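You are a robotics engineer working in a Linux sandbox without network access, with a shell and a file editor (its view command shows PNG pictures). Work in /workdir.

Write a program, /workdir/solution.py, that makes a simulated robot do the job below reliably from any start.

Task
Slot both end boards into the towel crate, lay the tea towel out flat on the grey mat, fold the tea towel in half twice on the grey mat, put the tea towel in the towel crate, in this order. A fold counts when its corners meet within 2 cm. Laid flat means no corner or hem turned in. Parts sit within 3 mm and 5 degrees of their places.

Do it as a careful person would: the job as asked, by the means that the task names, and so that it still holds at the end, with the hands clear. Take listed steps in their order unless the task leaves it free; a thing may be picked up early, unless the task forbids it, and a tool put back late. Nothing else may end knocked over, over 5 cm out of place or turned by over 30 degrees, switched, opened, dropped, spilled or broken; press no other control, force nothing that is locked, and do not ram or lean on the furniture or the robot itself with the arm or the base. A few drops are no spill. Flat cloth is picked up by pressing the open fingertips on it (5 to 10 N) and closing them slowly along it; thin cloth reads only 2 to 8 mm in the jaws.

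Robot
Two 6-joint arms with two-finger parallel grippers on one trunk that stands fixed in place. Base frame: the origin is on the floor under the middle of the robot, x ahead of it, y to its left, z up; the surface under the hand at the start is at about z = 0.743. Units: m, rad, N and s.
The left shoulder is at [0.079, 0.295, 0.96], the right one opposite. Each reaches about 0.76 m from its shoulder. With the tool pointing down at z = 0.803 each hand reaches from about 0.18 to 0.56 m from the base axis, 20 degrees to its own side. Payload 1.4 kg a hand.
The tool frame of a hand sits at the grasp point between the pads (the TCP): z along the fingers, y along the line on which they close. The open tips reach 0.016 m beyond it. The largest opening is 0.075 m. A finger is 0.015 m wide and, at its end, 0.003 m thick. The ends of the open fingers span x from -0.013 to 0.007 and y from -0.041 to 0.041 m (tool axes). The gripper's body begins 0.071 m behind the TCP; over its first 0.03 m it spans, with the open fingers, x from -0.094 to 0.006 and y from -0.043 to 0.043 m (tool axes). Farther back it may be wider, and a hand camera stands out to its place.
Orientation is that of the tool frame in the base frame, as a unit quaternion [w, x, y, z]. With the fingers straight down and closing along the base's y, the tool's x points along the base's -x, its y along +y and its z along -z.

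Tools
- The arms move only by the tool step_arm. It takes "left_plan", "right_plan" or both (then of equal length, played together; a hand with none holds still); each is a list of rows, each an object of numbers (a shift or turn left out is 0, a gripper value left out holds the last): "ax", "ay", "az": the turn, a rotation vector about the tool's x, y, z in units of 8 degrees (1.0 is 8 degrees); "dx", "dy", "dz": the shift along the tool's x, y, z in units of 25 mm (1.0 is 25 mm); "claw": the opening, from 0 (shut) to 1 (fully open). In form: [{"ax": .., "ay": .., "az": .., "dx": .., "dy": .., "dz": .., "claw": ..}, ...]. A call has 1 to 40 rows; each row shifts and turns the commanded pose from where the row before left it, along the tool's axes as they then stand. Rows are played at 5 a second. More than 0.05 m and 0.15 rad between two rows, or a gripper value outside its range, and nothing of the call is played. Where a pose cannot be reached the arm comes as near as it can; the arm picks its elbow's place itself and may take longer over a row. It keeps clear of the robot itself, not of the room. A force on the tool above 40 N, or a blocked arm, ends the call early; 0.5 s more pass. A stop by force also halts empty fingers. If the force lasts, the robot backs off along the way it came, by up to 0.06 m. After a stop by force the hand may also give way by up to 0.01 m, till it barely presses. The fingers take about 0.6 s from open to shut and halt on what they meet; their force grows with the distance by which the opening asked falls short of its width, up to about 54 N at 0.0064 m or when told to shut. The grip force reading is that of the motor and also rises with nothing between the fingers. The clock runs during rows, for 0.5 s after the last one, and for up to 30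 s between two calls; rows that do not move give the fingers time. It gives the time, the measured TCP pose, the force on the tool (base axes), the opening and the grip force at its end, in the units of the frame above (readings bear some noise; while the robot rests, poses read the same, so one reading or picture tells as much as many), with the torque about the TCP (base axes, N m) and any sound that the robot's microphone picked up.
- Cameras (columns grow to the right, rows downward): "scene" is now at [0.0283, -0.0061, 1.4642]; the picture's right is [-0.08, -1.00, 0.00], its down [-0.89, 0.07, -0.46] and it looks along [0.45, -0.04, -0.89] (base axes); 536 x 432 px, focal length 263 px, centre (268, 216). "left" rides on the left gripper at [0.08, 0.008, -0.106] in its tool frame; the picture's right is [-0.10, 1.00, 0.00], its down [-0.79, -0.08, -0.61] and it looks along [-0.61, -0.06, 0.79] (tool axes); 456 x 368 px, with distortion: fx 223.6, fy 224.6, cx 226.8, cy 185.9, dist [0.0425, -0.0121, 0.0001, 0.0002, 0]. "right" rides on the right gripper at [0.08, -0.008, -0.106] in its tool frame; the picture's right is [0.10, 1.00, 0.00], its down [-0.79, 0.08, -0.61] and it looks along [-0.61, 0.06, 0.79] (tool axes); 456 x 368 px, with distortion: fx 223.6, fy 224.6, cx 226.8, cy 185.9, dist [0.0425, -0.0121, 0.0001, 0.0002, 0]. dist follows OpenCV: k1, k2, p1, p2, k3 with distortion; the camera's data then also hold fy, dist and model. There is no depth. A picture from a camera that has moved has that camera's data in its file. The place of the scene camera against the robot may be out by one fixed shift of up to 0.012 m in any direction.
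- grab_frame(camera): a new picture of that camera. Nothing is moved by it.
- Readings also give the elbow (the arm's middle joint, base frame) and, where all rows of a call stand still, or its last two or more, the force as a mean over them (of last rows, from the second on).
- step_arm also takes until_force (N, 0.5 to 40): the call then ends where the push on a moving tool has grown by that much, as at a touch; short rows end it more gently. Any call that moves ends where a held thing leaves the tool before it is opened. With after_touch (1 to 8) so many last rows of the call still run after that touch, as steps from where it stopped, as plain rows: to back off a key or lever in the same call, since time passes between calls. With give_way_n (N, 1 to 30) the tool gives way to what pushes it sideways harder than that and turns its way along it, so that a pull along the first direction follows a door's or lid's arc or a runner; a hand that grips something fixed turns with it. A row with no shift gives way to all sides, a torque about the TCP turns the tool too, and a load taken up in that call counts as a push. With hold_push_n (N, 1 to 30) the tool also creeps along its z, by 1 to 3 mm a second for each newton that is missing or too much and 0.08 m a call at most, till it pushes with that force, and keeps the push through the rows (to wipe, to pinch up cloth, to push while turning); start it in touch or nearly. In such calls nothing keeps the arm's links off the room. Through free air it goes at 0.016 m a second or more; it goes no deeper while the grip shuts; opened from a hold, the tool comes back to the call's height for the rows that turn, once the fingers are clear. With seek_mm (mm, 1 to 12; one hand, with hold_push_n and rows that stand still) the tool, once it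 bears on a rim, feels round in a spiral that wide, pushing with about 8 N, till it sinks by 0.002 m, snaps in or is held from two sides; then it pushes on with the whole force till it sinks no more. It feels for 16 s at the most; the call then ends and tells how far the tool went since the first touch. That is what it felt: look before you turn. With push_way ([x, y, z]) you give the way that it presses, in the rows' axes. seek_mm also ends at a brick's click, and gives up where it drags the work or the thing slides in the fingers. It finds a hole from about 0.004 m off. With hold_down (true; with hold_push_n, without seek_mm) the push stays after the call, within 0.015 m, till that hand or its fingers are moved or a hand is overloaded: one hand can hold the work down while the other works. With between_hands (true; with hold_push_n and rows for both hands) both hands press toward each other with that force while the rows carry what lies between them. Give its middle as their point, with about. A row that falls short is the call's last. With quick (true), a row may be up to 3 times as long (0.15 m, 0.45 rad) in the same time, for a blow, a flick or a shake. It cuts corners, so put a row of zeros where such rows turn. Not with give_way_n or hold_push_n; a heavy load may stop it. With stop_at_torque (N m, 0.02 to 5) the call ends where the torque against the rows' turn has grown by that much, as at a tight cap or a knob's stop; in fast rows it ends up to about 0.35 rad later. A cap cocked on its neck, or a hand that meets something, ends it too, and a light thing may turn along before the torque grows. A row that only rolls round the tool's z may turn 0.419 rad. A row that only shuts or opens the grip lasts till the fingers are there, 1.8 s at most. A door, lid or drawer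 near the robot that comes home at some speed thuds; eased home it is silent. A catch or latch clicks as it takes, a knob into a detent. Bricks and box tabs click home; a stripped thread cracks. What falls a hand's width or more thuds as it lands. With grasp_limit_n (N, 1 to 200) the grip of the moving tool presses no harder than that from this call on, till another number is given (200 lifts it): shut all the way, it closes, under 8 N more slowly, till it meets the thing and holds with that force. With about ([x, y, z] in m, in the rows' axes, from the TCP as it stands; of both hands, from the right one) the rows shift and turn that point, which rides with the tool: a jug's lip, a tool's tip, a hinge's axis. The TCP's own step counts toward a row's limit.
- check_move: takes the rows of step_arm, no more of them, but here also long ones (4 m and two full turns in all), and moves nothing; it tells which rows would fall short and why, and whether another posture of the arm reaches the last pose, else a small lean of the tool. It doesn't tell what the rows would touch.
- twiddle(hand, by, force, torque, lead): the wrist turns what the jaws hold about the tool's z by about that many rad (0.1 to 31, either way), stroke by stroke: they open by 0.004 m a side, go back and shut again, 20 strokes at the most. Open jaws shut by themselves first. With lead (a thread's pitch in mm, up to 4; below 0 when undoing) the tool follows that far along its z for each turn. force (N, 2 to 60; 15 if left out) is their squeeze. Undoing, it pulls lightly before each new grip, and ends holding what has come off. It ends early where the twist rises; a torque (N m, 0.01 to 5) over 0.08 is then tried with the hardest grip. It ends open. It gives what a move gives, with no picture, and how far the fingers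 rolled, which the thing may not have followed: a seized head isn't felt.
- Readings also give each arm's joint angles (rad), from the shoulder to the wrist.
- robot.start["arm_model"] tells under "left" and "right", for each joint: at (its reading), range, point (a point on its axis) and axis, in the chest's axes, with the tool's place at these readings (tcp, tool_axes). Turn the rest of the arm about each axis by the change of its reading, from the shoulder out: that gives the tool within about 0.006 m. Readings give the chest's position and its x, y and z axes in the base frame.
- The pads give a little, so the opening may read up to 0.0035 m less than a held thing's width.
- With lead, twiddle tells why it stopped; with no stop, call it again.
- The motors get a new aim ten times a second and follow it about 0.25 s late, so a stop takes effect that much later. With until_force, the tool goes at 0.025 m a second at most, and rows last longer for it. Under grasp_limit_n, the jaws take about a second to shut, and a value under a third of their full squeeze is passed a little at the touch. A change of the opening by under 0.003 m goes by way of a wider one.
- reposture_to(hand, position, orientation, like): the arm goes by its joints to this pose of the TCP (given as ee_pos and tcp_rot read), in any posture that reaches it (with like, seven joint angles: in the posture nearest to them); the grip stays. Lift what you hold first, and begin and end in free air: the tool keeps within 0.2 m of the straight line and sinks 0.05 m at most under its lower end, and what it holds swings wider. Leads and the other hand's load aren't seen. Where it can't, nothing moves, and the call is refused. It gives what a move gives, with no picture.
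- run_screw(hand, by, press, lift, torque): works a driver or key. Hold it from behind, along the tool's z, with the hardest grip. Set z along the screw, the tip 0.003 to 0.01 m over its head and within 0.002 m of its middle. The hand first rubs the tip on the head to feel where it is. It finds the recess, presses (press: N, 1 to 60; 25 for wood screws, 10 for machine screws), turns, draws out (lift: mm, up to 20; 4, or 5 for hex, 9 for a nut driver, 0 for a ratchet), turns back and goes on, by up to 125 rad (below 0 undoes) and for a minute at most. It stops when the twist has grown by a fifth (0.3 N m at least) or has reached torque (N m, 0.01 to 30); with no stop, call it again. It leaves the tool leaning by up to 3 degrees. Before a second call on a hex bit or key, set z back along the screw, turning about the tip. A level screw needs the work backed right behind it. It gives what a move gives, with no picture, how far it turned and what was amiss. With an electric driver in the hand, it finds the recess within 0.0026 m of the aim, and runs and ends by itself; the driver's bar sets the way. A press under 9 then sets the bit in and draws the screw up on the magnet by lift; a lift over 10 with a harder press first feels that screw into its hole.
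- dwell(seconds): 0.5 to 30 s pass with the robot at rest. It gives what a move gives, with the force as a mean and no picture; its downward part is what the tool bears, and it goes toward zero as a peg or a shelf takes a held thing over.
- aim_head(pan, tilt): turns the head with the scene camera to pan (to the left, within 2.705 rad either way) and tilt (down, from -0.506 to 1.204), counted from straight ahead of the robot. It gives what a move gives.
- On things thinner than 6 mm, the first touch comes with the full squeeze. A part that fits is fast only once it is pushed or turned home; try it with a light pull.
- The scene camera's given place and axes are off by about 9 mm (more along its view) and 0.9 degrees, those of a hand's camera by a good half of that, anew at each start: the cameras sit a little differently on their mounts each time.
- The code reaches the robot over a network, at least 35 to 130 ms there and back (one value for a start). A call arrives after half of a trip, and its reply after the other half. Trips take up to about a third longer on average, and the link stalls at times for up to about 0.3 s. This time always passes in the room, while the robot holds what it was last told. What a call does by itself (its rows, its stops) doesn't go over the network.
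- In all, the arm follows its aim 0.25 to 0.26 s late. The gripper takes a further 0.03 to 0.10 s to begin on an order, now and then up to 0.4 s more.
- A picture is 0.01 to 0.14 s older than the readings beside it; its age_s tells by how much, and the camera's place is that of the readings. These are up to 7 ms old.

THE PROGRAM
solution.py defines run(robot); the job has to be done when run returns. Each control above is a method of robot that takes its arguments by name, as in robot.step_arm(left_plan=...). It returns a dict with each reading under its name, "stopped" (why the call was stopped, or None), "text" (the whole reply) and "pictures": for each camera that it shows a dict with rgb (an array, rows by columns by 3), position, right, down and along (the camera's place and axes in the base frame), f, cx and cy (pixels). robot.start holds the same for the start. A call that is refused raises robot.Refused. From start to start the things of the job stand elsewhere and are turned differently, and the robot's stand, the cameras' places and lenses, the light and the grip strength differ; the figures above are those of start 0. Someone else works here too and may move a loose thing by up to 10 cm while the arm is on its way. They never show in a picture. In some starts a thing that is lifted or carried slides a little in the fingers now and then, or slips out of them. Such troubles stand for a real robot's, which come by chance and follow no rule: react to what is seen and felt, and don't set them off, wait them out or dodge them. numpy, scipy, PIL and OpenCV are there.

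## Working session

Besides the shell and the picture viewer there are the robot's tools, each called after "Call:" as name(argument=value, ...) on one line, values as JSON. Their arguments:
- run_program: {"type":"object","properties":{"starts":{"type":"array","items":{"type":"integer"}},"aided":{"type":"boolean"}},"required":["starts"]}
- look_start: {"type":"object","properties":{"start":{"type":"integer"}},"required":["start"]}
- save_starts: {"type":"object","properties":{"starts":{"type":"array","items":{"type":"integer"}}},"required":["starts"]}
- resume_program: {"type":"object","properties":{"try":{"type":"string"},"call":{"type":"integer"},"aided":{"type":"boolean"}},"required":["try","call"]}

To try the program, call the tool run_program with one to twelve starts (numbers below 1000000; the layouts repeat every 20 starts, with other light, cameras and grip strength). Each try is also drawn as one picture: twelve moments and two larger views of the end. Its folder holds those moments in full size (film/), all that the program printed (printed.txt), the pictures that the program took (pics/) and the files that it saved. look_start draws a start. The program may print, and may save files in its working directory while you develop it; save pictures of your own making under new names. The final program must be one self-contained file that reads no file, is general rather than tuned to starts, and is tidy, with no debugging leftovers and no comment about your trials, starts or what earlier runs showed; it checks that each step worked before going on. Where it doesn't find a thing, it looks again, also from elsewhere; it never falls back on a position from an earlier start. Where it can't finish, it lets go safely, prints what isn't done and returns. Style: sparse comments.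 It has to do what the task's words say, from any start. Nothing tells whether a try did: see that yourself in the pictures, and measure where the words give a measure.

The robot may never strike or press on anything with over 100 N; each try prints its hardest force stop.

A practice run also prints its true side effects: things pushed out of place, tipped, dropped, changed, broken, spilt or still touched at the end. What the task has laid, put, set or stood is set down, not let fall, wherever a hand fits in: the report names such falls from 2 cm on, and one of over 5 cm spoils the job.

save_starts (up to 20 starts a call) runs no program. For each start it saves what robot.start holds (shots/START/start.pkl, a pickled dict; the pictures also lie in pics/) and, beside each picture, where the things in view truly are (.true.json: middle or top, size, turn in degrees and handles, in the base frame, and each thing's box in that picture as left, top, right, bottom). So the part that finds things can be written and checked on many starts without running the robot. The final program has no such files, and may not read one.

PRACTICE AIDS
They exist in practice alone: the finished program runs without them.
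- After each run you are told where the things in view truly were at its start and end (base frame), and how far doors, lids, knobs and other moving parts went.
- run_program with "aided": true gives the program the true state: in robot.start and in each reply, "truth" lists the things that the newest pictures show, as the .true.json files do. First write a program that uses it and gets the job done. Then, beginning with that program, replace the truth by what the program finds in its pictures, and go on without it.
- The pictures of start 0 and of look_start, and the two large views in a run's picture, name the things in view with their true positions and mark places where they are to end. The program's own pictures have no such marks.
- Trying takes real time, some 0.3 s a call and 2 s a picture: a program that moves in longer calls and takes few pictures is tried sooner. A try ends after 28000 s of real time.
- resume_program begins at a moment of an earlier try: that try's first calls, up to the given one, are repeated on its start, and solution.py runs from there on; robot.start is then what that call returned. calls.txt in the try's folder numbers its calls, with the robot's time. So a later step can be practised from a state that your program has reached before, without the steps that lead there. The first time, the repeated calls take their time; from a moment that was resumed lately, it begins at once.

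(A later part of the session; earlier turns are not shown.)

```bash
cd /workdir && cat > tmp/f.sh <<'E'
sed -E "s/'//g; s/None/-/g; s/, -?9[01].0//g; s/, 748//; s/, /,/g; s/ [0-9]+s\]/]/; s/\[\(\[405,-465\],-\)\]//; s/np.float64//g; s/left/L/g; s/right/R/g; s/,743\]/]/g" | cut -c1-${1:-140}
E
for s in 11 12 13; do echo == $s; grep -v -E "fits|ease" runs/016_start$s/out.txt | tail -n +3 | uniq -f2 -w30 | head -$((s==13?20:11)) | bash tmp/f.sh; done; echo; grep -E "ease|grip" runs/016_start0/out.txt | bash tmp/f.sh; grep -h -E "grip|failed" runs/016_start{1,8,16,18}/out.txt | bash tmp/f.sh
```

```text
== 11
[23] boards [[317,358,776],[268,348,776]] [0,1] [([248,348,778],-80.0,0),([298,357,778],-80.0,0)]
[25]   sight {first board: (119,0.84)} [([248,348,778],-80.0,0),([298,357,778],-80.0,0)] 
[29] took L 0.0074 [0,1,1]
[32] stood [0,1,-4] [0.2,-1.2,-0.6]
[36] boards [[380,-23,776],[267,349,776]] [0,1] [([248,347,778],-79.0,0),([364,-23,776],-53.0,0)]
[38]   sight {first board: (143,1.0)} [([248,347,778],-79.0,0),([364,-23,776],-53.0,0)] 
[42] took R 0.007 [0,1,0]
[43] failed the first board has slipped out of the hand
[46] boards [[418,-12],[267,349,776]] [0,1] [([248,347,778],-79.0,0),([401,-12,747],-53.0,90)]
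[46] failed the first board is out of reach
[47] boards [[418,-12],[267,348,776]] [0,1] [([248,347,778],-79.0,0),([401,-12,747],-53.0,90)]
== 12
[23] boards [[308,330,776],[358,322,776]] [0,1] [([289,331,778],-100.0,0),([338,322,778],-100.0,0)]
[25]   sight {second board: (55,0.34)} [([289,331,778],-100.0,0),([338,322,778],-100.0,0)] 
[29] took L 0.0073 [0,-1,1]
[29] failed the mat is out of reach
[29] failed again the mat is out of reach
[32] boards [[359,322,776],[310,331,776]] [0,1] [([290,331,778],-101.0,0),([339,322,778],-101.0,0)]
[34]   sight {first board: (43,0.26)} [([290,331,778],-101.0,0),([339,322,778],-101.0,0)] 
[38] took L 0.0073 [-2,0,1]
[38] failed the mat is out of reach
[38] failed again the mat is out of reach
[41] boards [[359,322,776],[310,332,776]] [0,1] [([290,331,778],-102.0,0),([339,322,778],-103.0,0)]
== 13
[23] boards [[276,343,776],[323,325,776]] [0,1] [([277,350,778],-110.0,0),([324,333,778],-110.0,0)]
[25]   sight {second board: (134,0.8)} [([277,350,778],-110.0,0),([324,333,778],-110.0,0)] 
[29] took L 0.0074 [1,0,1]
[32] stood [-1,1,-4] [-2.4,2.3,0.2]
[36] boards [[366,-31,776],[276,343,776]] [0,1] [([278,350,778],-109.0,0),([364,-22,776],-54.0,0)]
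[38]   sight {first board: (133,0.99)} [([278,350,778],-109.0,0),([364,-22,776],-54.0,0)] 
[42] took R 0.0074 [0,-2,2]
[45]   sight {first board: (69,0.74),crate: (117,0.93)} [([278,350,778],-109.0,0),([564,-466,842],13)] 
[45]   grip [1,2,26] [-0.1274,0.1951,-0.0216] [-2,1,0]
[62] boards [[578,-474,776],[276,343,776]] [1] [([278,350,778],-109.0,0),([570,-466,781],0)]
[64]   sight {second board: (69,0.44)} [([278,350,778],-109.0,0),([570,-466,781],0)] 
[68] took L 0.0075 [-2,1,1]
[68] failed the mat is out of reach
[68] failed again the mat is out of reach
[71] boards [[578,-474,776],[276,343,776]] [1] [([277,350,778],-108.0,0),([570,-466,781],0)]
[73]   sight {second board: (67,0.41)} [([277,350,778],-108.0,0),([570,-466,781],0)] 
[77] took L 0.0075 [-1,1,0]
[77] failed the mat is out of reach
[77] failed again the mat is out of reach
[80] boards [[578,-474,776],[276,343,776]] [1] [([277,350,778],-108.0,0),([570,-466,781],0)]

[45]   grip [5,6,22] [0.0144,0.4365,-0.1546] [-2,2,0]
[46]   ease (-3.5,2.5,4.5) (-7,-35) 0 [-1,5,7] [-6,5,5] [-5,-33] [([569,-466,847],14)] 
[47]   ease (-3.5,2.5,4.5) (17,-13) 0 [1,3,6] [-1,1,4] [5,-22] [([567,-469,838],-92.0,14)] 
[53]   ease (-3.5,-1.5,4.5) (17,-13) 5 [-8,-11,-1] [-4,2,6] [5,-17] [([567,-468,834],-92.0,16)] 
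[57]   ease (1.5,-,4.5) (17,-13) 3 [1,-11,-1] [-1,0,4] [6,-17] [([566,-468,835],-92.0,16)] 
[58]   ease (-,-,-) (17,17) 0 [1,-11,-1] [-1,1,6] [3,1] [([566,-466,829],-92.0,16)] 
[63]   ease (-,-,-1.5) (17,17) 5 [1,-11,-12] [2,0,-1] [3,5] [([562,-466,827],16)] 
[64]   ease (-,0,0) (30,30) 0 [-2,-11,-11] [-1,-5,-8] [30,31] [([569,-465,806],1)] 
[65]   ease (-,-,-) ((77.97543770638549),(77.97543770638549)) 0 [-1,-6,-6] [1,3,0] [48,54] [([570,-465,781],1)] 
[91]   grip [-5,1,14] [-0.0408,-0.0579,0.4937] [0,-2,0]
[92]   ease (-3.5,2.5,4.5) (-7,-35) 0 [-1,2,7] [-2,2,7] [-3,-31] [([246,-463,850],89.0,16)] 
[93]   ease (-3.5,2.5,4.5) (17,-13) 0 [-2,2,4] [-2,2,6] [10,-18] [([246,-463,837],89.0,16)] 
[93]   ease (-3.5,-1.5,4.5) (17,-13) 0 [-2,2,4] [-2,2,6] [10,-18] [([246,-463,837],89.0,16)] 
[97]   ease (1.5,-,4.5) (17,-13) 3 [8,2,5] [0,1,3] [11,-20] [([247,-461,838],16)] 
[98]   ease (-,-,-) (17,17) 0 [8,2,5] [1,1,2] [11,7] [([247,-465,824],14)] 
[98]   ease (-,-,-1.5) (17,17) 0 [8,2,5] [1,1,2] [11,7] [([247,-465,824],14)] 
[99]   ease (-,0,0) (30,30) 0 [5,1,2] [0,0,3] [33,30] [([240,-464,803],1)] 
[100]   ease (-,-,-) ((64.33984909728204),(64.33984909728204)) 0 [2,0,1] [0,0,2] [55,53] [([240,-464,781],1)] 
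[45]   grip [0,-3,26] [0.1032,0.0613,0.256] [0,4,0]
[87]   grip [2,0,20] [-0.1072,-0.0385,0.2011] [0,-1,0]
[48]   grip [14,10,26] [-0.1481,0.5553,-0.5672] [-1,1,0]
[95]   grip [19,6,5] [-0.1681,-0.2219,-0.0264] [2,-2,0]
[122]   grip [-7,11,36] [-0.5015,0.0597,0.2166] [0,2,0]
[45]   grip [-2,1,16] [0.333,-0.0802,-0.0128] [-2,3,0]
[85]   grip [-12,-2,33] [0.0619,-0.1756,0.3759] [0,-1,0]
[29] failed the mat is out of reach
[29] failed again the mat is out of reach
[54]   grip [-1,-5,24] [-0.0155,0.4662,0.4328] [-3,4,0]
[70]   grip [0,-8,21] [-0.13,0.3751,1.191] [-1,11,0]
[80]   grip [4,-11,21] [-0.2833,0.3409,1.2235] [-7,5,0]
[115]   grip [10,1,18] [-0.1014,-0.0798,0.2024] [0,0,0]
```

```bash
cd /workdir && ls && wc -l src/*.py && cat mkall && cat src/a_core.py
```

```text
build.py
calls.py
cr.py
ed.py
fake.py
lib.py
mk
mkall
pics
py
replay.py
runs
sh.py
shots
solution.py
src
start0
tmp
tools.py
viz.py
  264 src/a_core.py
  188 src/b_motion.py
  165 src/c_edges.py
  310 src/d_world.py
  274 src/e_boards.py
   74 src/e_outline.py
  171 src/f_cloth.py
  171 src/g_spread.py
   68 src/h_fold.py
   56 src/z_dev.py
 1741 total
#!/bin/bash
cd /workdir; ./mk $(ls src/[e-w]_*.py) "$@"
"""Slots two end boards into a crate, then spreads, folds and stows a tea towel."""
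import copy
import itertools
import re

import cv2
import numpy as np
from scipy import ndimage, optimize
from scipy.spatial.transform import Rotation

HANDS = ("left", "right")
SIDE = {"left": 1.0, "right": -1.0}
OTHER = {"left": "right", "right": "left"}
UP = np.array([0.0, 0.0, 1.0])
TIP = 0.016
PLATFORM = np.array([0.156, 0.83])


class Failed(Exception):
    """A step could not be done."""


# ---------------------------------------------------------------- geometry

def unit(v):
    v = np.asarray(v, float)
    return v / max(np.linalg.norm(v), 1e-12)


def norm(v):
    return float(np.linalg.norm(v))


def turn(vector):
    return cv2.Rodrigues(np.asarray(vector, float))[0]


def turn_vector(matrix):
    return Rotation.from_matrix(matrix).as_rotvec()


def wrap(angle, period=2 * np.pi):
    return (angle + period / 2) % period - period / 2


def heading(v):
    return float(np.arctan2(v[1], v[0]))


def level(angle):
    return np.array([np.cos(angle), np.sin(angle), 0.0])


def at(xy, z):
    return np.array([xy[0], xy[1], z], float)


def pose(position, rotation=np.eye(3)):
    matrix = np.eye(4)
    matrix[:3, :3] = rotation
    matrix[:3, 3] = position
    return matrix


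def inverse(frame):
    return pose(-frame[:3, :3].T @ frame[:3, 3], frame[:3, :3].T)


def apply(frame, points):
    return np.asarray(points, float) @ frame[:3, :3].T + frame[:3, 3]


def shifted(frame, by):
    return pose(frame[:3, 3] + by, frame[:3, :3])


def nudged(frame, by):
    """A frame shifted and turned about its own origin along the outer axes."""
    return pose(frame[:3, 3] + by[:3], turn(by[3:6]) @ frame[:3, :3])


def blend(a, b, share):
    spin = turn_vector(a[:3, :3].T @ b[:3, :3])
    return pose(a[:3, 3] + share * (b[:3, 3] - a[:3, 3]), a[:3, :3] @ turn(share * spin))


def gap(a, b):
    return norm(a[:3, 3] - b[:3, 3]), norm(turn_vector(a[:3, :3].T @ b[:3, :3]))


def downward(yaw=0.0, lean=0.0, toward=None):
    """Fingers down, the camera looking along yaw; the tips then swing by lean toward a heading."""
    swing = np.cross(level(yaw if toward is None else toward), UP)
    return turn(lean * swing) @ turn(yaw * UP) @ np.diag([-1.0, 1.0, -1.0])


# ---------------------------------------------------------------- kinematics

class Arm:
    """Closed-form inverse kinematics: a swivel, three joints in one plane, a side swing and a roll."""

    def __init__(self, model, chest):
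        self.used = [i for i, axis in enumerate(model["axis"]) if norm(axis) > 0.5]
        self.rest = np.array(model["at"])[self.used]
        self.range = np.array(model["range"])[self.used]
        self.points = points = apply(chest, np.array(model["point"])[self.used])
        self.axes = axes = np.array([chest[:3, :3] @ unit(model["axis"][i]) for i in self.used])
        self.tool = chest @ pose(model["tcp"], Rotation.from_matrix(np.array(model["tool_axes"]).T).as_matrix())
        self.base = points[0]
        wrist = points[5] + axes[5] * ((points[4] - points[5]) @ axes[5])
        self.wrist = apply(inverse(self.tool), wrist)
        out = level(heading(wrist - self.base))
        self.shoulder = np.array([(points[1] - self.base) @ out, points[1, 2]])
        self.links = [norm(points[2] - points[1]), norm(points[3] - points[2]), norm(wrist - points[3])]
        across = np.cross(UP, out)
        swing = unit(np.cross(wrist - points[3], across))
        self.signs = np.sign([axes[0] @ UP, *(axes[1:4] @ across), axes[4] @ swing, axes[5] @ self.tool[:3, 2]])
        self.zero = self.rest - self.signs * self.angles(self.tool)

    def angles(self, tool):
        wrist = apply(tool, self.wrist)
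        swivel = heading(wrist - self.base)
        out = level(swivel)
        across = np.array([-out[1], out[0], 0.0])
        pointing = tool[:3, 2]
        pitch = np.arctan2(pointing @ out, pointing[2])
        reach = np.array([(wrist - self.base) @ out, wrist[2]]) - self.shoulder
        reach -= self.links[2] * np.array([np.sin(pitch), np.cos(pitch)])
        upper, fore = self.links[:2]
        cosine = np.clip((reach @ reach - upper ** 2 - fore ** 2) / (2 * upper * fore), -0.999, 0.987)
        elbow = np.arccos(cosine)
        lift = np.arctan2(*reach) - np.arctan2(fore * np.sin(elbow), upper + fore * cosine)
        swing = UP * np.sin(pitch) - out * np.cos(pitch)
        roll = np.arctan2(tool[:3, 1] @ swing, -tool[:3, 0] @ swing)
        return np.array([swivel, lift, elbow, pitch - lift - elbow, np.arcsin(np.clip(pointing @ across, -1, 1)), roll])

    def joints(self, tool):
        middle = self.range.mean(1)
        return middle + wrap(self.zero + self.signs * self.angles(tool) - middle)

    def room(self, tool):
        """How far (rad) a pose stays from the ends of the joints; below zero it is out of reach."""
        joints = self.joints(tool)
        return float(min((joints - self.range[:, 0]).min(), (self.range[:, 1] - joints).min(), (joints[2] - 0.41) / 1.7))

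    def nearest(self, tool):
        """The pose itself, or one close to it that the joints allow."""
        return tool if self.room(tool) > 0.01 else self.forward(self.joints(tool).clip(self.range[:, 0] + 0.01, self.range[:, 1] - 0.01))

    def chain(self, joints):
        """The places and axes of the joints, and the pose of the tool."""
        frame, points, axes = np.eye(4), [], []
        for point, axis, angle in zip(self.points, self.axes, joints - self.rest):
            points.append(apply(frame, point))
            axes.append(frame[:3, :3] @ axis)
            spin = turn(axis * angle)
            frame = frame @ pose(point - spin @ point, spin)
        return np.array(points), np.array(axes), frame @ self.tool

    def forward(self, joints):
        return self.chain(joints)[2]

    def balls(self, tool, width):
        """Balls (x, y, z, radius) that cover the hand and then the forearm."""
        joints = self.chain(self.joints(tool))[0]
        hand = np.array([(0, 0, 0, 0.014 + 0.4 * width), (-0.02, 0, -0.04, 0.033 + 0.4 * width), (-0.044, 0, -0.085, 0.055),
                         (-0.044, 0, -0.135, 0.048), (0.035, 0, -0.12, 0.025), (0.087, 0, -0.113, 0.03)])
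        centres = np.vstack([apply(tool, hand[:, :3]), joints[4], np.linspace(joints[3], joints[2], 5)])
        return np.c_[centres, np.r_[hand[:, 3], np.full(6, 0.057)]]

    def off_trunk(self, tool, width):
        """How far the arm stays from the robot's mast, its platform and the arm's own column."""
        balls = self.balls(tool, width)
        mast = np.linalg.norm(np.maximum(np.abs(balls[:, :2]) - (0.145, 0.07), 0), axis=1) - np.minimum(balls[:, 3], 0.045)
        above = np.maximum(balls[:7, 2] - self.shoulder[1], 0)
        column = np.linalg.norm(np.c_[balls[:7, :2] - self.base[:2], above], axis=1) - balls[:7, 3] - 0.075
        fingers = apply(tool, [(x, side * (width / 2 + 0.027), TIP) for x in (-0.094, 0.007) for side in (-1, 1)])
        balls = np.vstack([balls[2:], np.c_[fingers, np.zeros(4)]])
        beyond = balls[:, [0, 2]] - PLATFORM
        platform = np.linalg.norm(np.maximum(beyond, 0), axis=1) + np.minimum(beyond.max(1), 0) - balls[:, 3]
        return float(min(mast.min(), column.min(), platform.min()))

    def bearing(self, point):
        return heading(np.asarray(point)[:2] - self.base[:2])


def apart(balls, others):
    """The gap between two sets of balls; leading axes broadcast."""
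    a, b = balls[..., :, None, :], others[..., None, :, :]
    return (np.linalg.norm(a[..., :3] - b[..., :3], axis=-1) - a[..., 3] - b[..., 3]).min((-1, -2))


class Drift:
    """A Kalman filter for how far a hand lies from its readings: tool, joint zeros, sag and arm base."""

    def __init__(self, arm, wrist=(0.0, 0.0)):
        self.arm = arm
        self.settled = False
        self.values = np.r_[-0.0007, 0, -0.0018, np.zeros(6), wrist, 0, np.radians([-1.2, -0.6, -1.9, -5.7]), 0.002, 0, -0.003, 0, -0.015, 0]
        spread = np.r_[0.0006, 0.0006, 0.0015, np.radians([0.4, 0.4, 0.4, 0.7, 0.7, 0.7, 2, 2, 2, 1, 1, 1, 1.5]),
                       0.014, 0.012, 0.003, 0.006, 0.006, 0.015]
        self.doubt = np.diag(spread ** 2)
        self.noise = np.diag(np.r_[np.full(3, 0.0007), np.full(3, 0.002)] ** 2)

    def slopes(self, told):
        points, axes, _ = self.arm.chain(self.arm.joints(told))
        swings = np.c_[np.cross(axes, told[:3, 3] - points), axes].T
        levers = np.cross(axes, apply(told, (-0.044, 0, -0.1)) - points)[:, 2]
        base = np.eye(6)
        base[:3, 3:] = np.cross(np.eye(3), told[:3, 3] - self.arm.base).T
        return np.hstack([np.kron(np.eye(2), told[:3, :3]), swings, (swings * levers)[:, 1:5], base])

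    def true(self, told):
        return nudged(told, self.slopes(told) @ self.values)

    def told(self, true):
        guess = nudged(true, -self.slopes(true) @ self.values)
        return nudged(true, -self.slopes(guess) @ self.values)

    def covariance(self, told):
        slopes = self.slopes(told)
        return slopes @ self.doubt @ slopes.T + self.noise

    def learn(self, told, change, left_over):
        """Takes in that the hand was found off by change, with that covariance left over."""
        before = self.covariance(told)
        gain = self.doubt @ self.slopes(told).T @ np.linalg.inv(before)
        self.values = self.values + gain @ change
        self.doubt = self.doubt - gain @ (before - left_over) @ gain.T


# ---------------------------------------------------------------- pictures

class View:
    """A picture, freed of lens distortion, with the pose of its camera."""

    def __init__(self, picture):
        self.lens = np.array([[picture["f"], 0, picture["cx"] - 0.5],
                              [0, picture.get("fy", picture["f"]), picture["cy"] - 0.5], [0, 0, 1.0]])
        self.rgb = np.ascontiguousarray(picture["rgb"], np.uint8)
        if picture.get("dist") is not None:
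            size = self.rgb.shape[1::-1]
            maps = cv2.initUndistortRectifyMap(self.lens, np.array(picture["dist"], float), None, self.lens, size, cv2.CV_32FC1)
            self.rgb = cv2.remap(self.rgb, *maps, cv2.INTER_CUBIC, borderMode=cv2.BORDER_REPLICATE)
        axes = np.array([picture["right"], picture["down"], picture["along"]]).T
        self.told = pose(picture["position"], Rotation.from_matrix(axes).as_matrix())
        self.pose = self.told
        self.smooth = cv2.GaussianBlur(self.rgb.astype(np.float32), (0, 0), 0.7)
        self.hidden = np.zeros(self.rgb.shape[:2], np.uint8)
        self.agreement = 0.0

    def project(self, points, camera=None):
        local = apply(inverse(self.pose if camera is None else camera), points)
        return (local / np.maximum(local[..., 2:], 1e-3)) @ self.lens[:2].T

    def rays(self, pixels, camera=None):
        pixels = np.asarray(pixels, float)
        local = np.concatenate([pixels, np.ones_like(pixels[..., :1])], -1) @ np.linalg.inv(self.lens).T
        return local @ (self.pose if camera is None else camera)[:3, :3].T

    def on_level(self, pixels, z, camera=None):
        origin = (self.pose if camera is None else camera)[:3, 3]
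        rays = self.rays(pixels, camera)
        return origin + rays * (z - origin[2]) / np.minimum(rays[..., 2:], -1e-3)
```

```bash
cd /workdir && cat src/b_motion.py
```

```text
# ---------------------------------------------------------------- motion

OPENING = 0.075
EMPTY = 0.0008
CRUISE = 0.92
ROW_KEYS = ("dx", "dy", "dz", "ax", "ay", "az")
ROW_UNITS = np.repeat([0.025, np.radians(8)], 3)


class Halted(Failed):
    """A move ended before its last row."""


def row_between(a, b):
    step = inverse(a) @ b
    return dict(zip(ROW_KEYS, (np.r_[step[:3, 3], turn_vector(step[:3, :3])] / ROW_UNITS).round(5).tolist()))


def row_step(row):
    values = ROW_UNITS * [row.get(key, 0.0) for key in ROW_KEYS]
    return pose(values[:3], turn(values[3:]))


def subdivided(tracks, longest):
    """Puts in rows wherever a step of a hand shifts or turns farther than one row may."""
    finer = {hand: track[:1] for hand, track in tracks.items()}
    for legs in zip(*(zip(track, track[1:]) for track in tracks.values())):
        count = int(max(max(gap(a[0], b[0]) / longest) for a, b in legs)) + 1
        for track, ((a, _), (b, width)) in zip(finer.values(), legs):
            track += [(blend(a, b, part / count), width) for part in range(1, count + 1)]
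    return finer


def paced(paths, speed, spin):
    """Resamples the hands' paths together into one pose a row."""
    legs = max(map(len, paths.values())) - 1
    paths = {hand: path + path[-1:] * (legs + 1 - len(path)) for hand, path in paths.items()}
    seconds = [max(max(np.divide(gap(*path[leg:leg + 2]), (speed, spin))) for path in paths.values()) + 1e-6 for leg in range(legs)]
    clock = np.r_[0, np.cumsum(seconds)]
    places = np.interp(np.linspace(0, clock[-1], int(5 * clock[-1]) + 2)[1:], clock, np.arange(legs + 1)).clip(0, legs - 1e-9)
    return {hand: [blend(*path[int(place):int(place) + 2], place % 1) for place in places] for hand, path in paths.items()}


class Body:
    """The robot, moved through true poses in the base frame."""

    def __init__(self, robot):
        self.robot = robot
        self.state = robot.start
        chest = pose(self.state["chest position"], np.array(self.state["chest axes"]).T)
        self.arms = {hand: Arm(robot.start["arm_model"][hand], chest) for hand in HANDS}
        self.drift = {hand: Drift(arm) for hand, arm in self.arms.items()}
        self.command = {hand: self.told(hand) for hand in HANDS}

    def told(self, hand):
        w, x, y, z = self.state[hand + "_tcp_rot"]
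        return pose(self.state[hand + "_ee_pos"], Rotation.from_quat([x, y, z, w]).as_matrix())

    def tool(self, hand):
        return self.drift[hand].true(self.told(hand))

    def aim(self, hand):
        return self.drift[hand].true(self.command[hand])

    def width(self, hand):
        return self.state[hand + "_grip_width"]

    def force(self, hand):
        return np.array(self.state[hand + "_wrist_force"])

    def look(self, camera):
        return View(self.robot.grab_frame(camera=camera)["pictures"][camera])

    def play(self, rows, **options):
        """Plays rows of step_arm and returns why they ended early, if they did."""
        try:
            self.state = self.robot.step_arm(**{hand + "_plan": plan for hand, plan in rows.items()}, **options)
        except self.robot.Refused as refusal:
            raise Failed(f"a move was refused: {refusal}") from refusal
        reason = self.state["stopped"] or next((f"{key}: {self.state[key]}" for key in self.state if "out of reach" in key), None)
        for hand, plan in rows.items():
            self.command[hand] = self.told(hand) if reason else np.linalg.multi_dot([self.command[hand], *map(row_step, plan)])
        return reason

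    def jaws(self, widths, **options):
        self.play({hand: [{"claw": width / OPENING}, {}] for hand, width in widths.items()}, **options)

    def step(self, tracks, **options):
        """Plays one row for each pose and opening (None keeps it) of the hands' tracks."""
        tracks = {hand: [(self.arms[hand].nearest(self.drift[hand].told(tool)), width) for tool, width in track] for hand, track in tracks.items()}
        longest = np.array([0.048, 0.145]) * (3 if options.get("quick") else 1)
        while any(tracks.values()):
            tracks = subdivided({hand: [(self.command[hand], None), *track] for hand, track in tracks.items()}, longest)
            rows = {hand: [row_between(last, told) | ({} if width is None else {"claw": float(np.clip(width / OPENING, 0, 1))})
                           for (last, _), (told, width) in zip(track, track[1:41])] for hand, track in tracks.items()}
            holding = [hand for hand in HANDS if EMPTY < self.width(hand) < 0.02 and self.state[hand + "_grip_force"] > 10]
            reason = self.play(rows, **options)
            if reason and ("left the tool" not in reason or any(self.width(hand) < EMPTY for hand in holding)):
                raise Halted(reason)
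            played = int(re.search(r"\d+", f"{reason} 40")[0])
            tracks = {hand: track[1 + max(played, 1):] for hand, track in tracks.items()}

    def follow(self, paths, speed=0.2, spin=0.6, width=None, **options):
        """Leads the hands together through their lists of poses."""
        paths = paced({hand: [self.aim(hand), *path] for hand, path in paths.items()}, speed, spin)
        widths = width if isinstance(width, dict) else dict.fromkeys(paths, width)
        self.step({hand: [(tool, widths[hand]) for tool in path] for hand, path in paths.items()}, **options)

    def move(self, hand, *path, **options):
        self.follow({hand: path}, **options)

    def sink(self, hand, push):
        """How far below a surface the command must lie for the soft arm to push with that force."""
        return 0.003 + 0.0042 * push * norm((self.told(hand)[:3, 3] - self.arms[hand].base)[:2])

    def astray(self, hand):
        """How far, sideways, the hand has come to rest from its command."""
        return at((self.told(hand) - self.command[hand])[:3, 3], 0.0)

    def room(self, hand, tool):
        return self.arms[hand].room(self.drift[hand].told(tool))

    def off_trunk(self, hand, tool, width=0.0):
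        return self.arms[hand].off_trunk(self.drift[hand].told(tool), width)

    def in_reach(self, hand, goal, about=(0, 0, 0)):
        """The pose, leaned about a point of the tool as far as the arm's reach or the trunk demands."""
        arm, point = self.arms[hand], apply(goal, about)
        swing = np.cross(level(arm.bearing(point)), UP)
        found = []
        for lean in np.radians([*range(0, -27 * int(point[0] < 0.35), -3), *range(0, 110, 2)]):
            rotation = turn(lean * swing) @ goal[:3, :3]
            leaned = pose(point - rotation @ about, rotation)
            if arm.room(leaned) > 0 and self.room(hand, leaned) > 0.08:
                found.append((self.off_trunk(hand, leaned, self.width(hand)), leaned))
                if found[-1][0] > 0.01 or len(found) > 9:
                    break
        if not found:
            raise Failed(f"the {hand} hand cannot reach {point.round(2)}")
        return max(found, key=lambda option: option[0])[1]

    def risen(self, hand, tool):
        return self.in_reach(hand, shifted(tool, UP * (CRUISE - tool[2, 3]))) if tool[2, 3] < CRUISE else tool

    def waiting(self, hand, swivel=0.0):
        angle = SIDE[hand] * swivel
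        return pose(at(self.arms[hand].base + 0.29 * level(angle), 0.97), downward(angle))

    def route(self, hand, *stops):
        """Joint-wise from stop to stop, kept at the cruising height."""
        arm = self.arms[hand]
        joints = [arm.joints(stop) for stop in stops]
        between = [arm.forward(q) for a, b in zip(joints, joints[1:]) for q in np.linspace(a, b, 12 // (len(stops) - 1) + 1)[1:]]
        return [self.risen(hand, tool) if tool[2, 3] < CRUISE - 0.01 else tool for tool in between]

    def clearance(self, paths):
        """The least gap of the arms to each other and to the trunk along paths of equal length."""
        balls = {hand: np.array([self.arms[hand].balls(tool, self.width(hand)) for tool in paths.get(hand, [self.tool(hand)])])
                 for hand in HANDS}
        trunk = min(self.off_trunk(hand, tool, self.width(hand)) for hand, path in paths.items() for tool in path)
        return min(trunk, float(apart(*balls.values()).min()))

    def travel(self, goals, width=None, speed=0.22):
        """Up, across and down to the goals, by the first way that keeps the arms clear."""
        starts = {hand: self.risen(hand, self.aim(hand)) for hand in goals}
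        ends = {hand: self.risen(hand, goal) for hand, goal in goals.items()}
        enough = min(0.015, self.clearance({hand: [starts[hand], ends[hand]] for hand in goals}) - 0.004)
        ways = []
        for detours, late in itertools.product(((), HANDS[:1], HANDS[1:], HANDS), (None, *HANDS)):
            paths = {}
            for hand in goals:
                route = self.route(hand, starts[hand], *[self.waiting(hand)] * (hand in detours), ends[hand])
                paths[hand] = [starts[hand]] * 8 + route if hand == late else [starts[hand]] + route + route[-1:] * 7
            ways.append((self.clearance(paths), paths))
            if ways[-1][0] > enough:
                break
        room, paths = max(ways, key=lambda way: way[0])
        if room < enough - 0.02:
            raise Failed("the arms have no clear way")
        self.follow({hand: path + [goals[hand]] for hand, path in paths.items()}, speed=speed, spin=0.68, width=width)

    def park(self, hands=HANDS):
        goals = {hand: self.waiting(hand, 1.1) for hand in hands}
        goals = {hand: goal for hand, goal in goals.items() if gap(self.tool(hand), goal)[0] > 0.06}
        if goals:
            self.travel(goals)
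```

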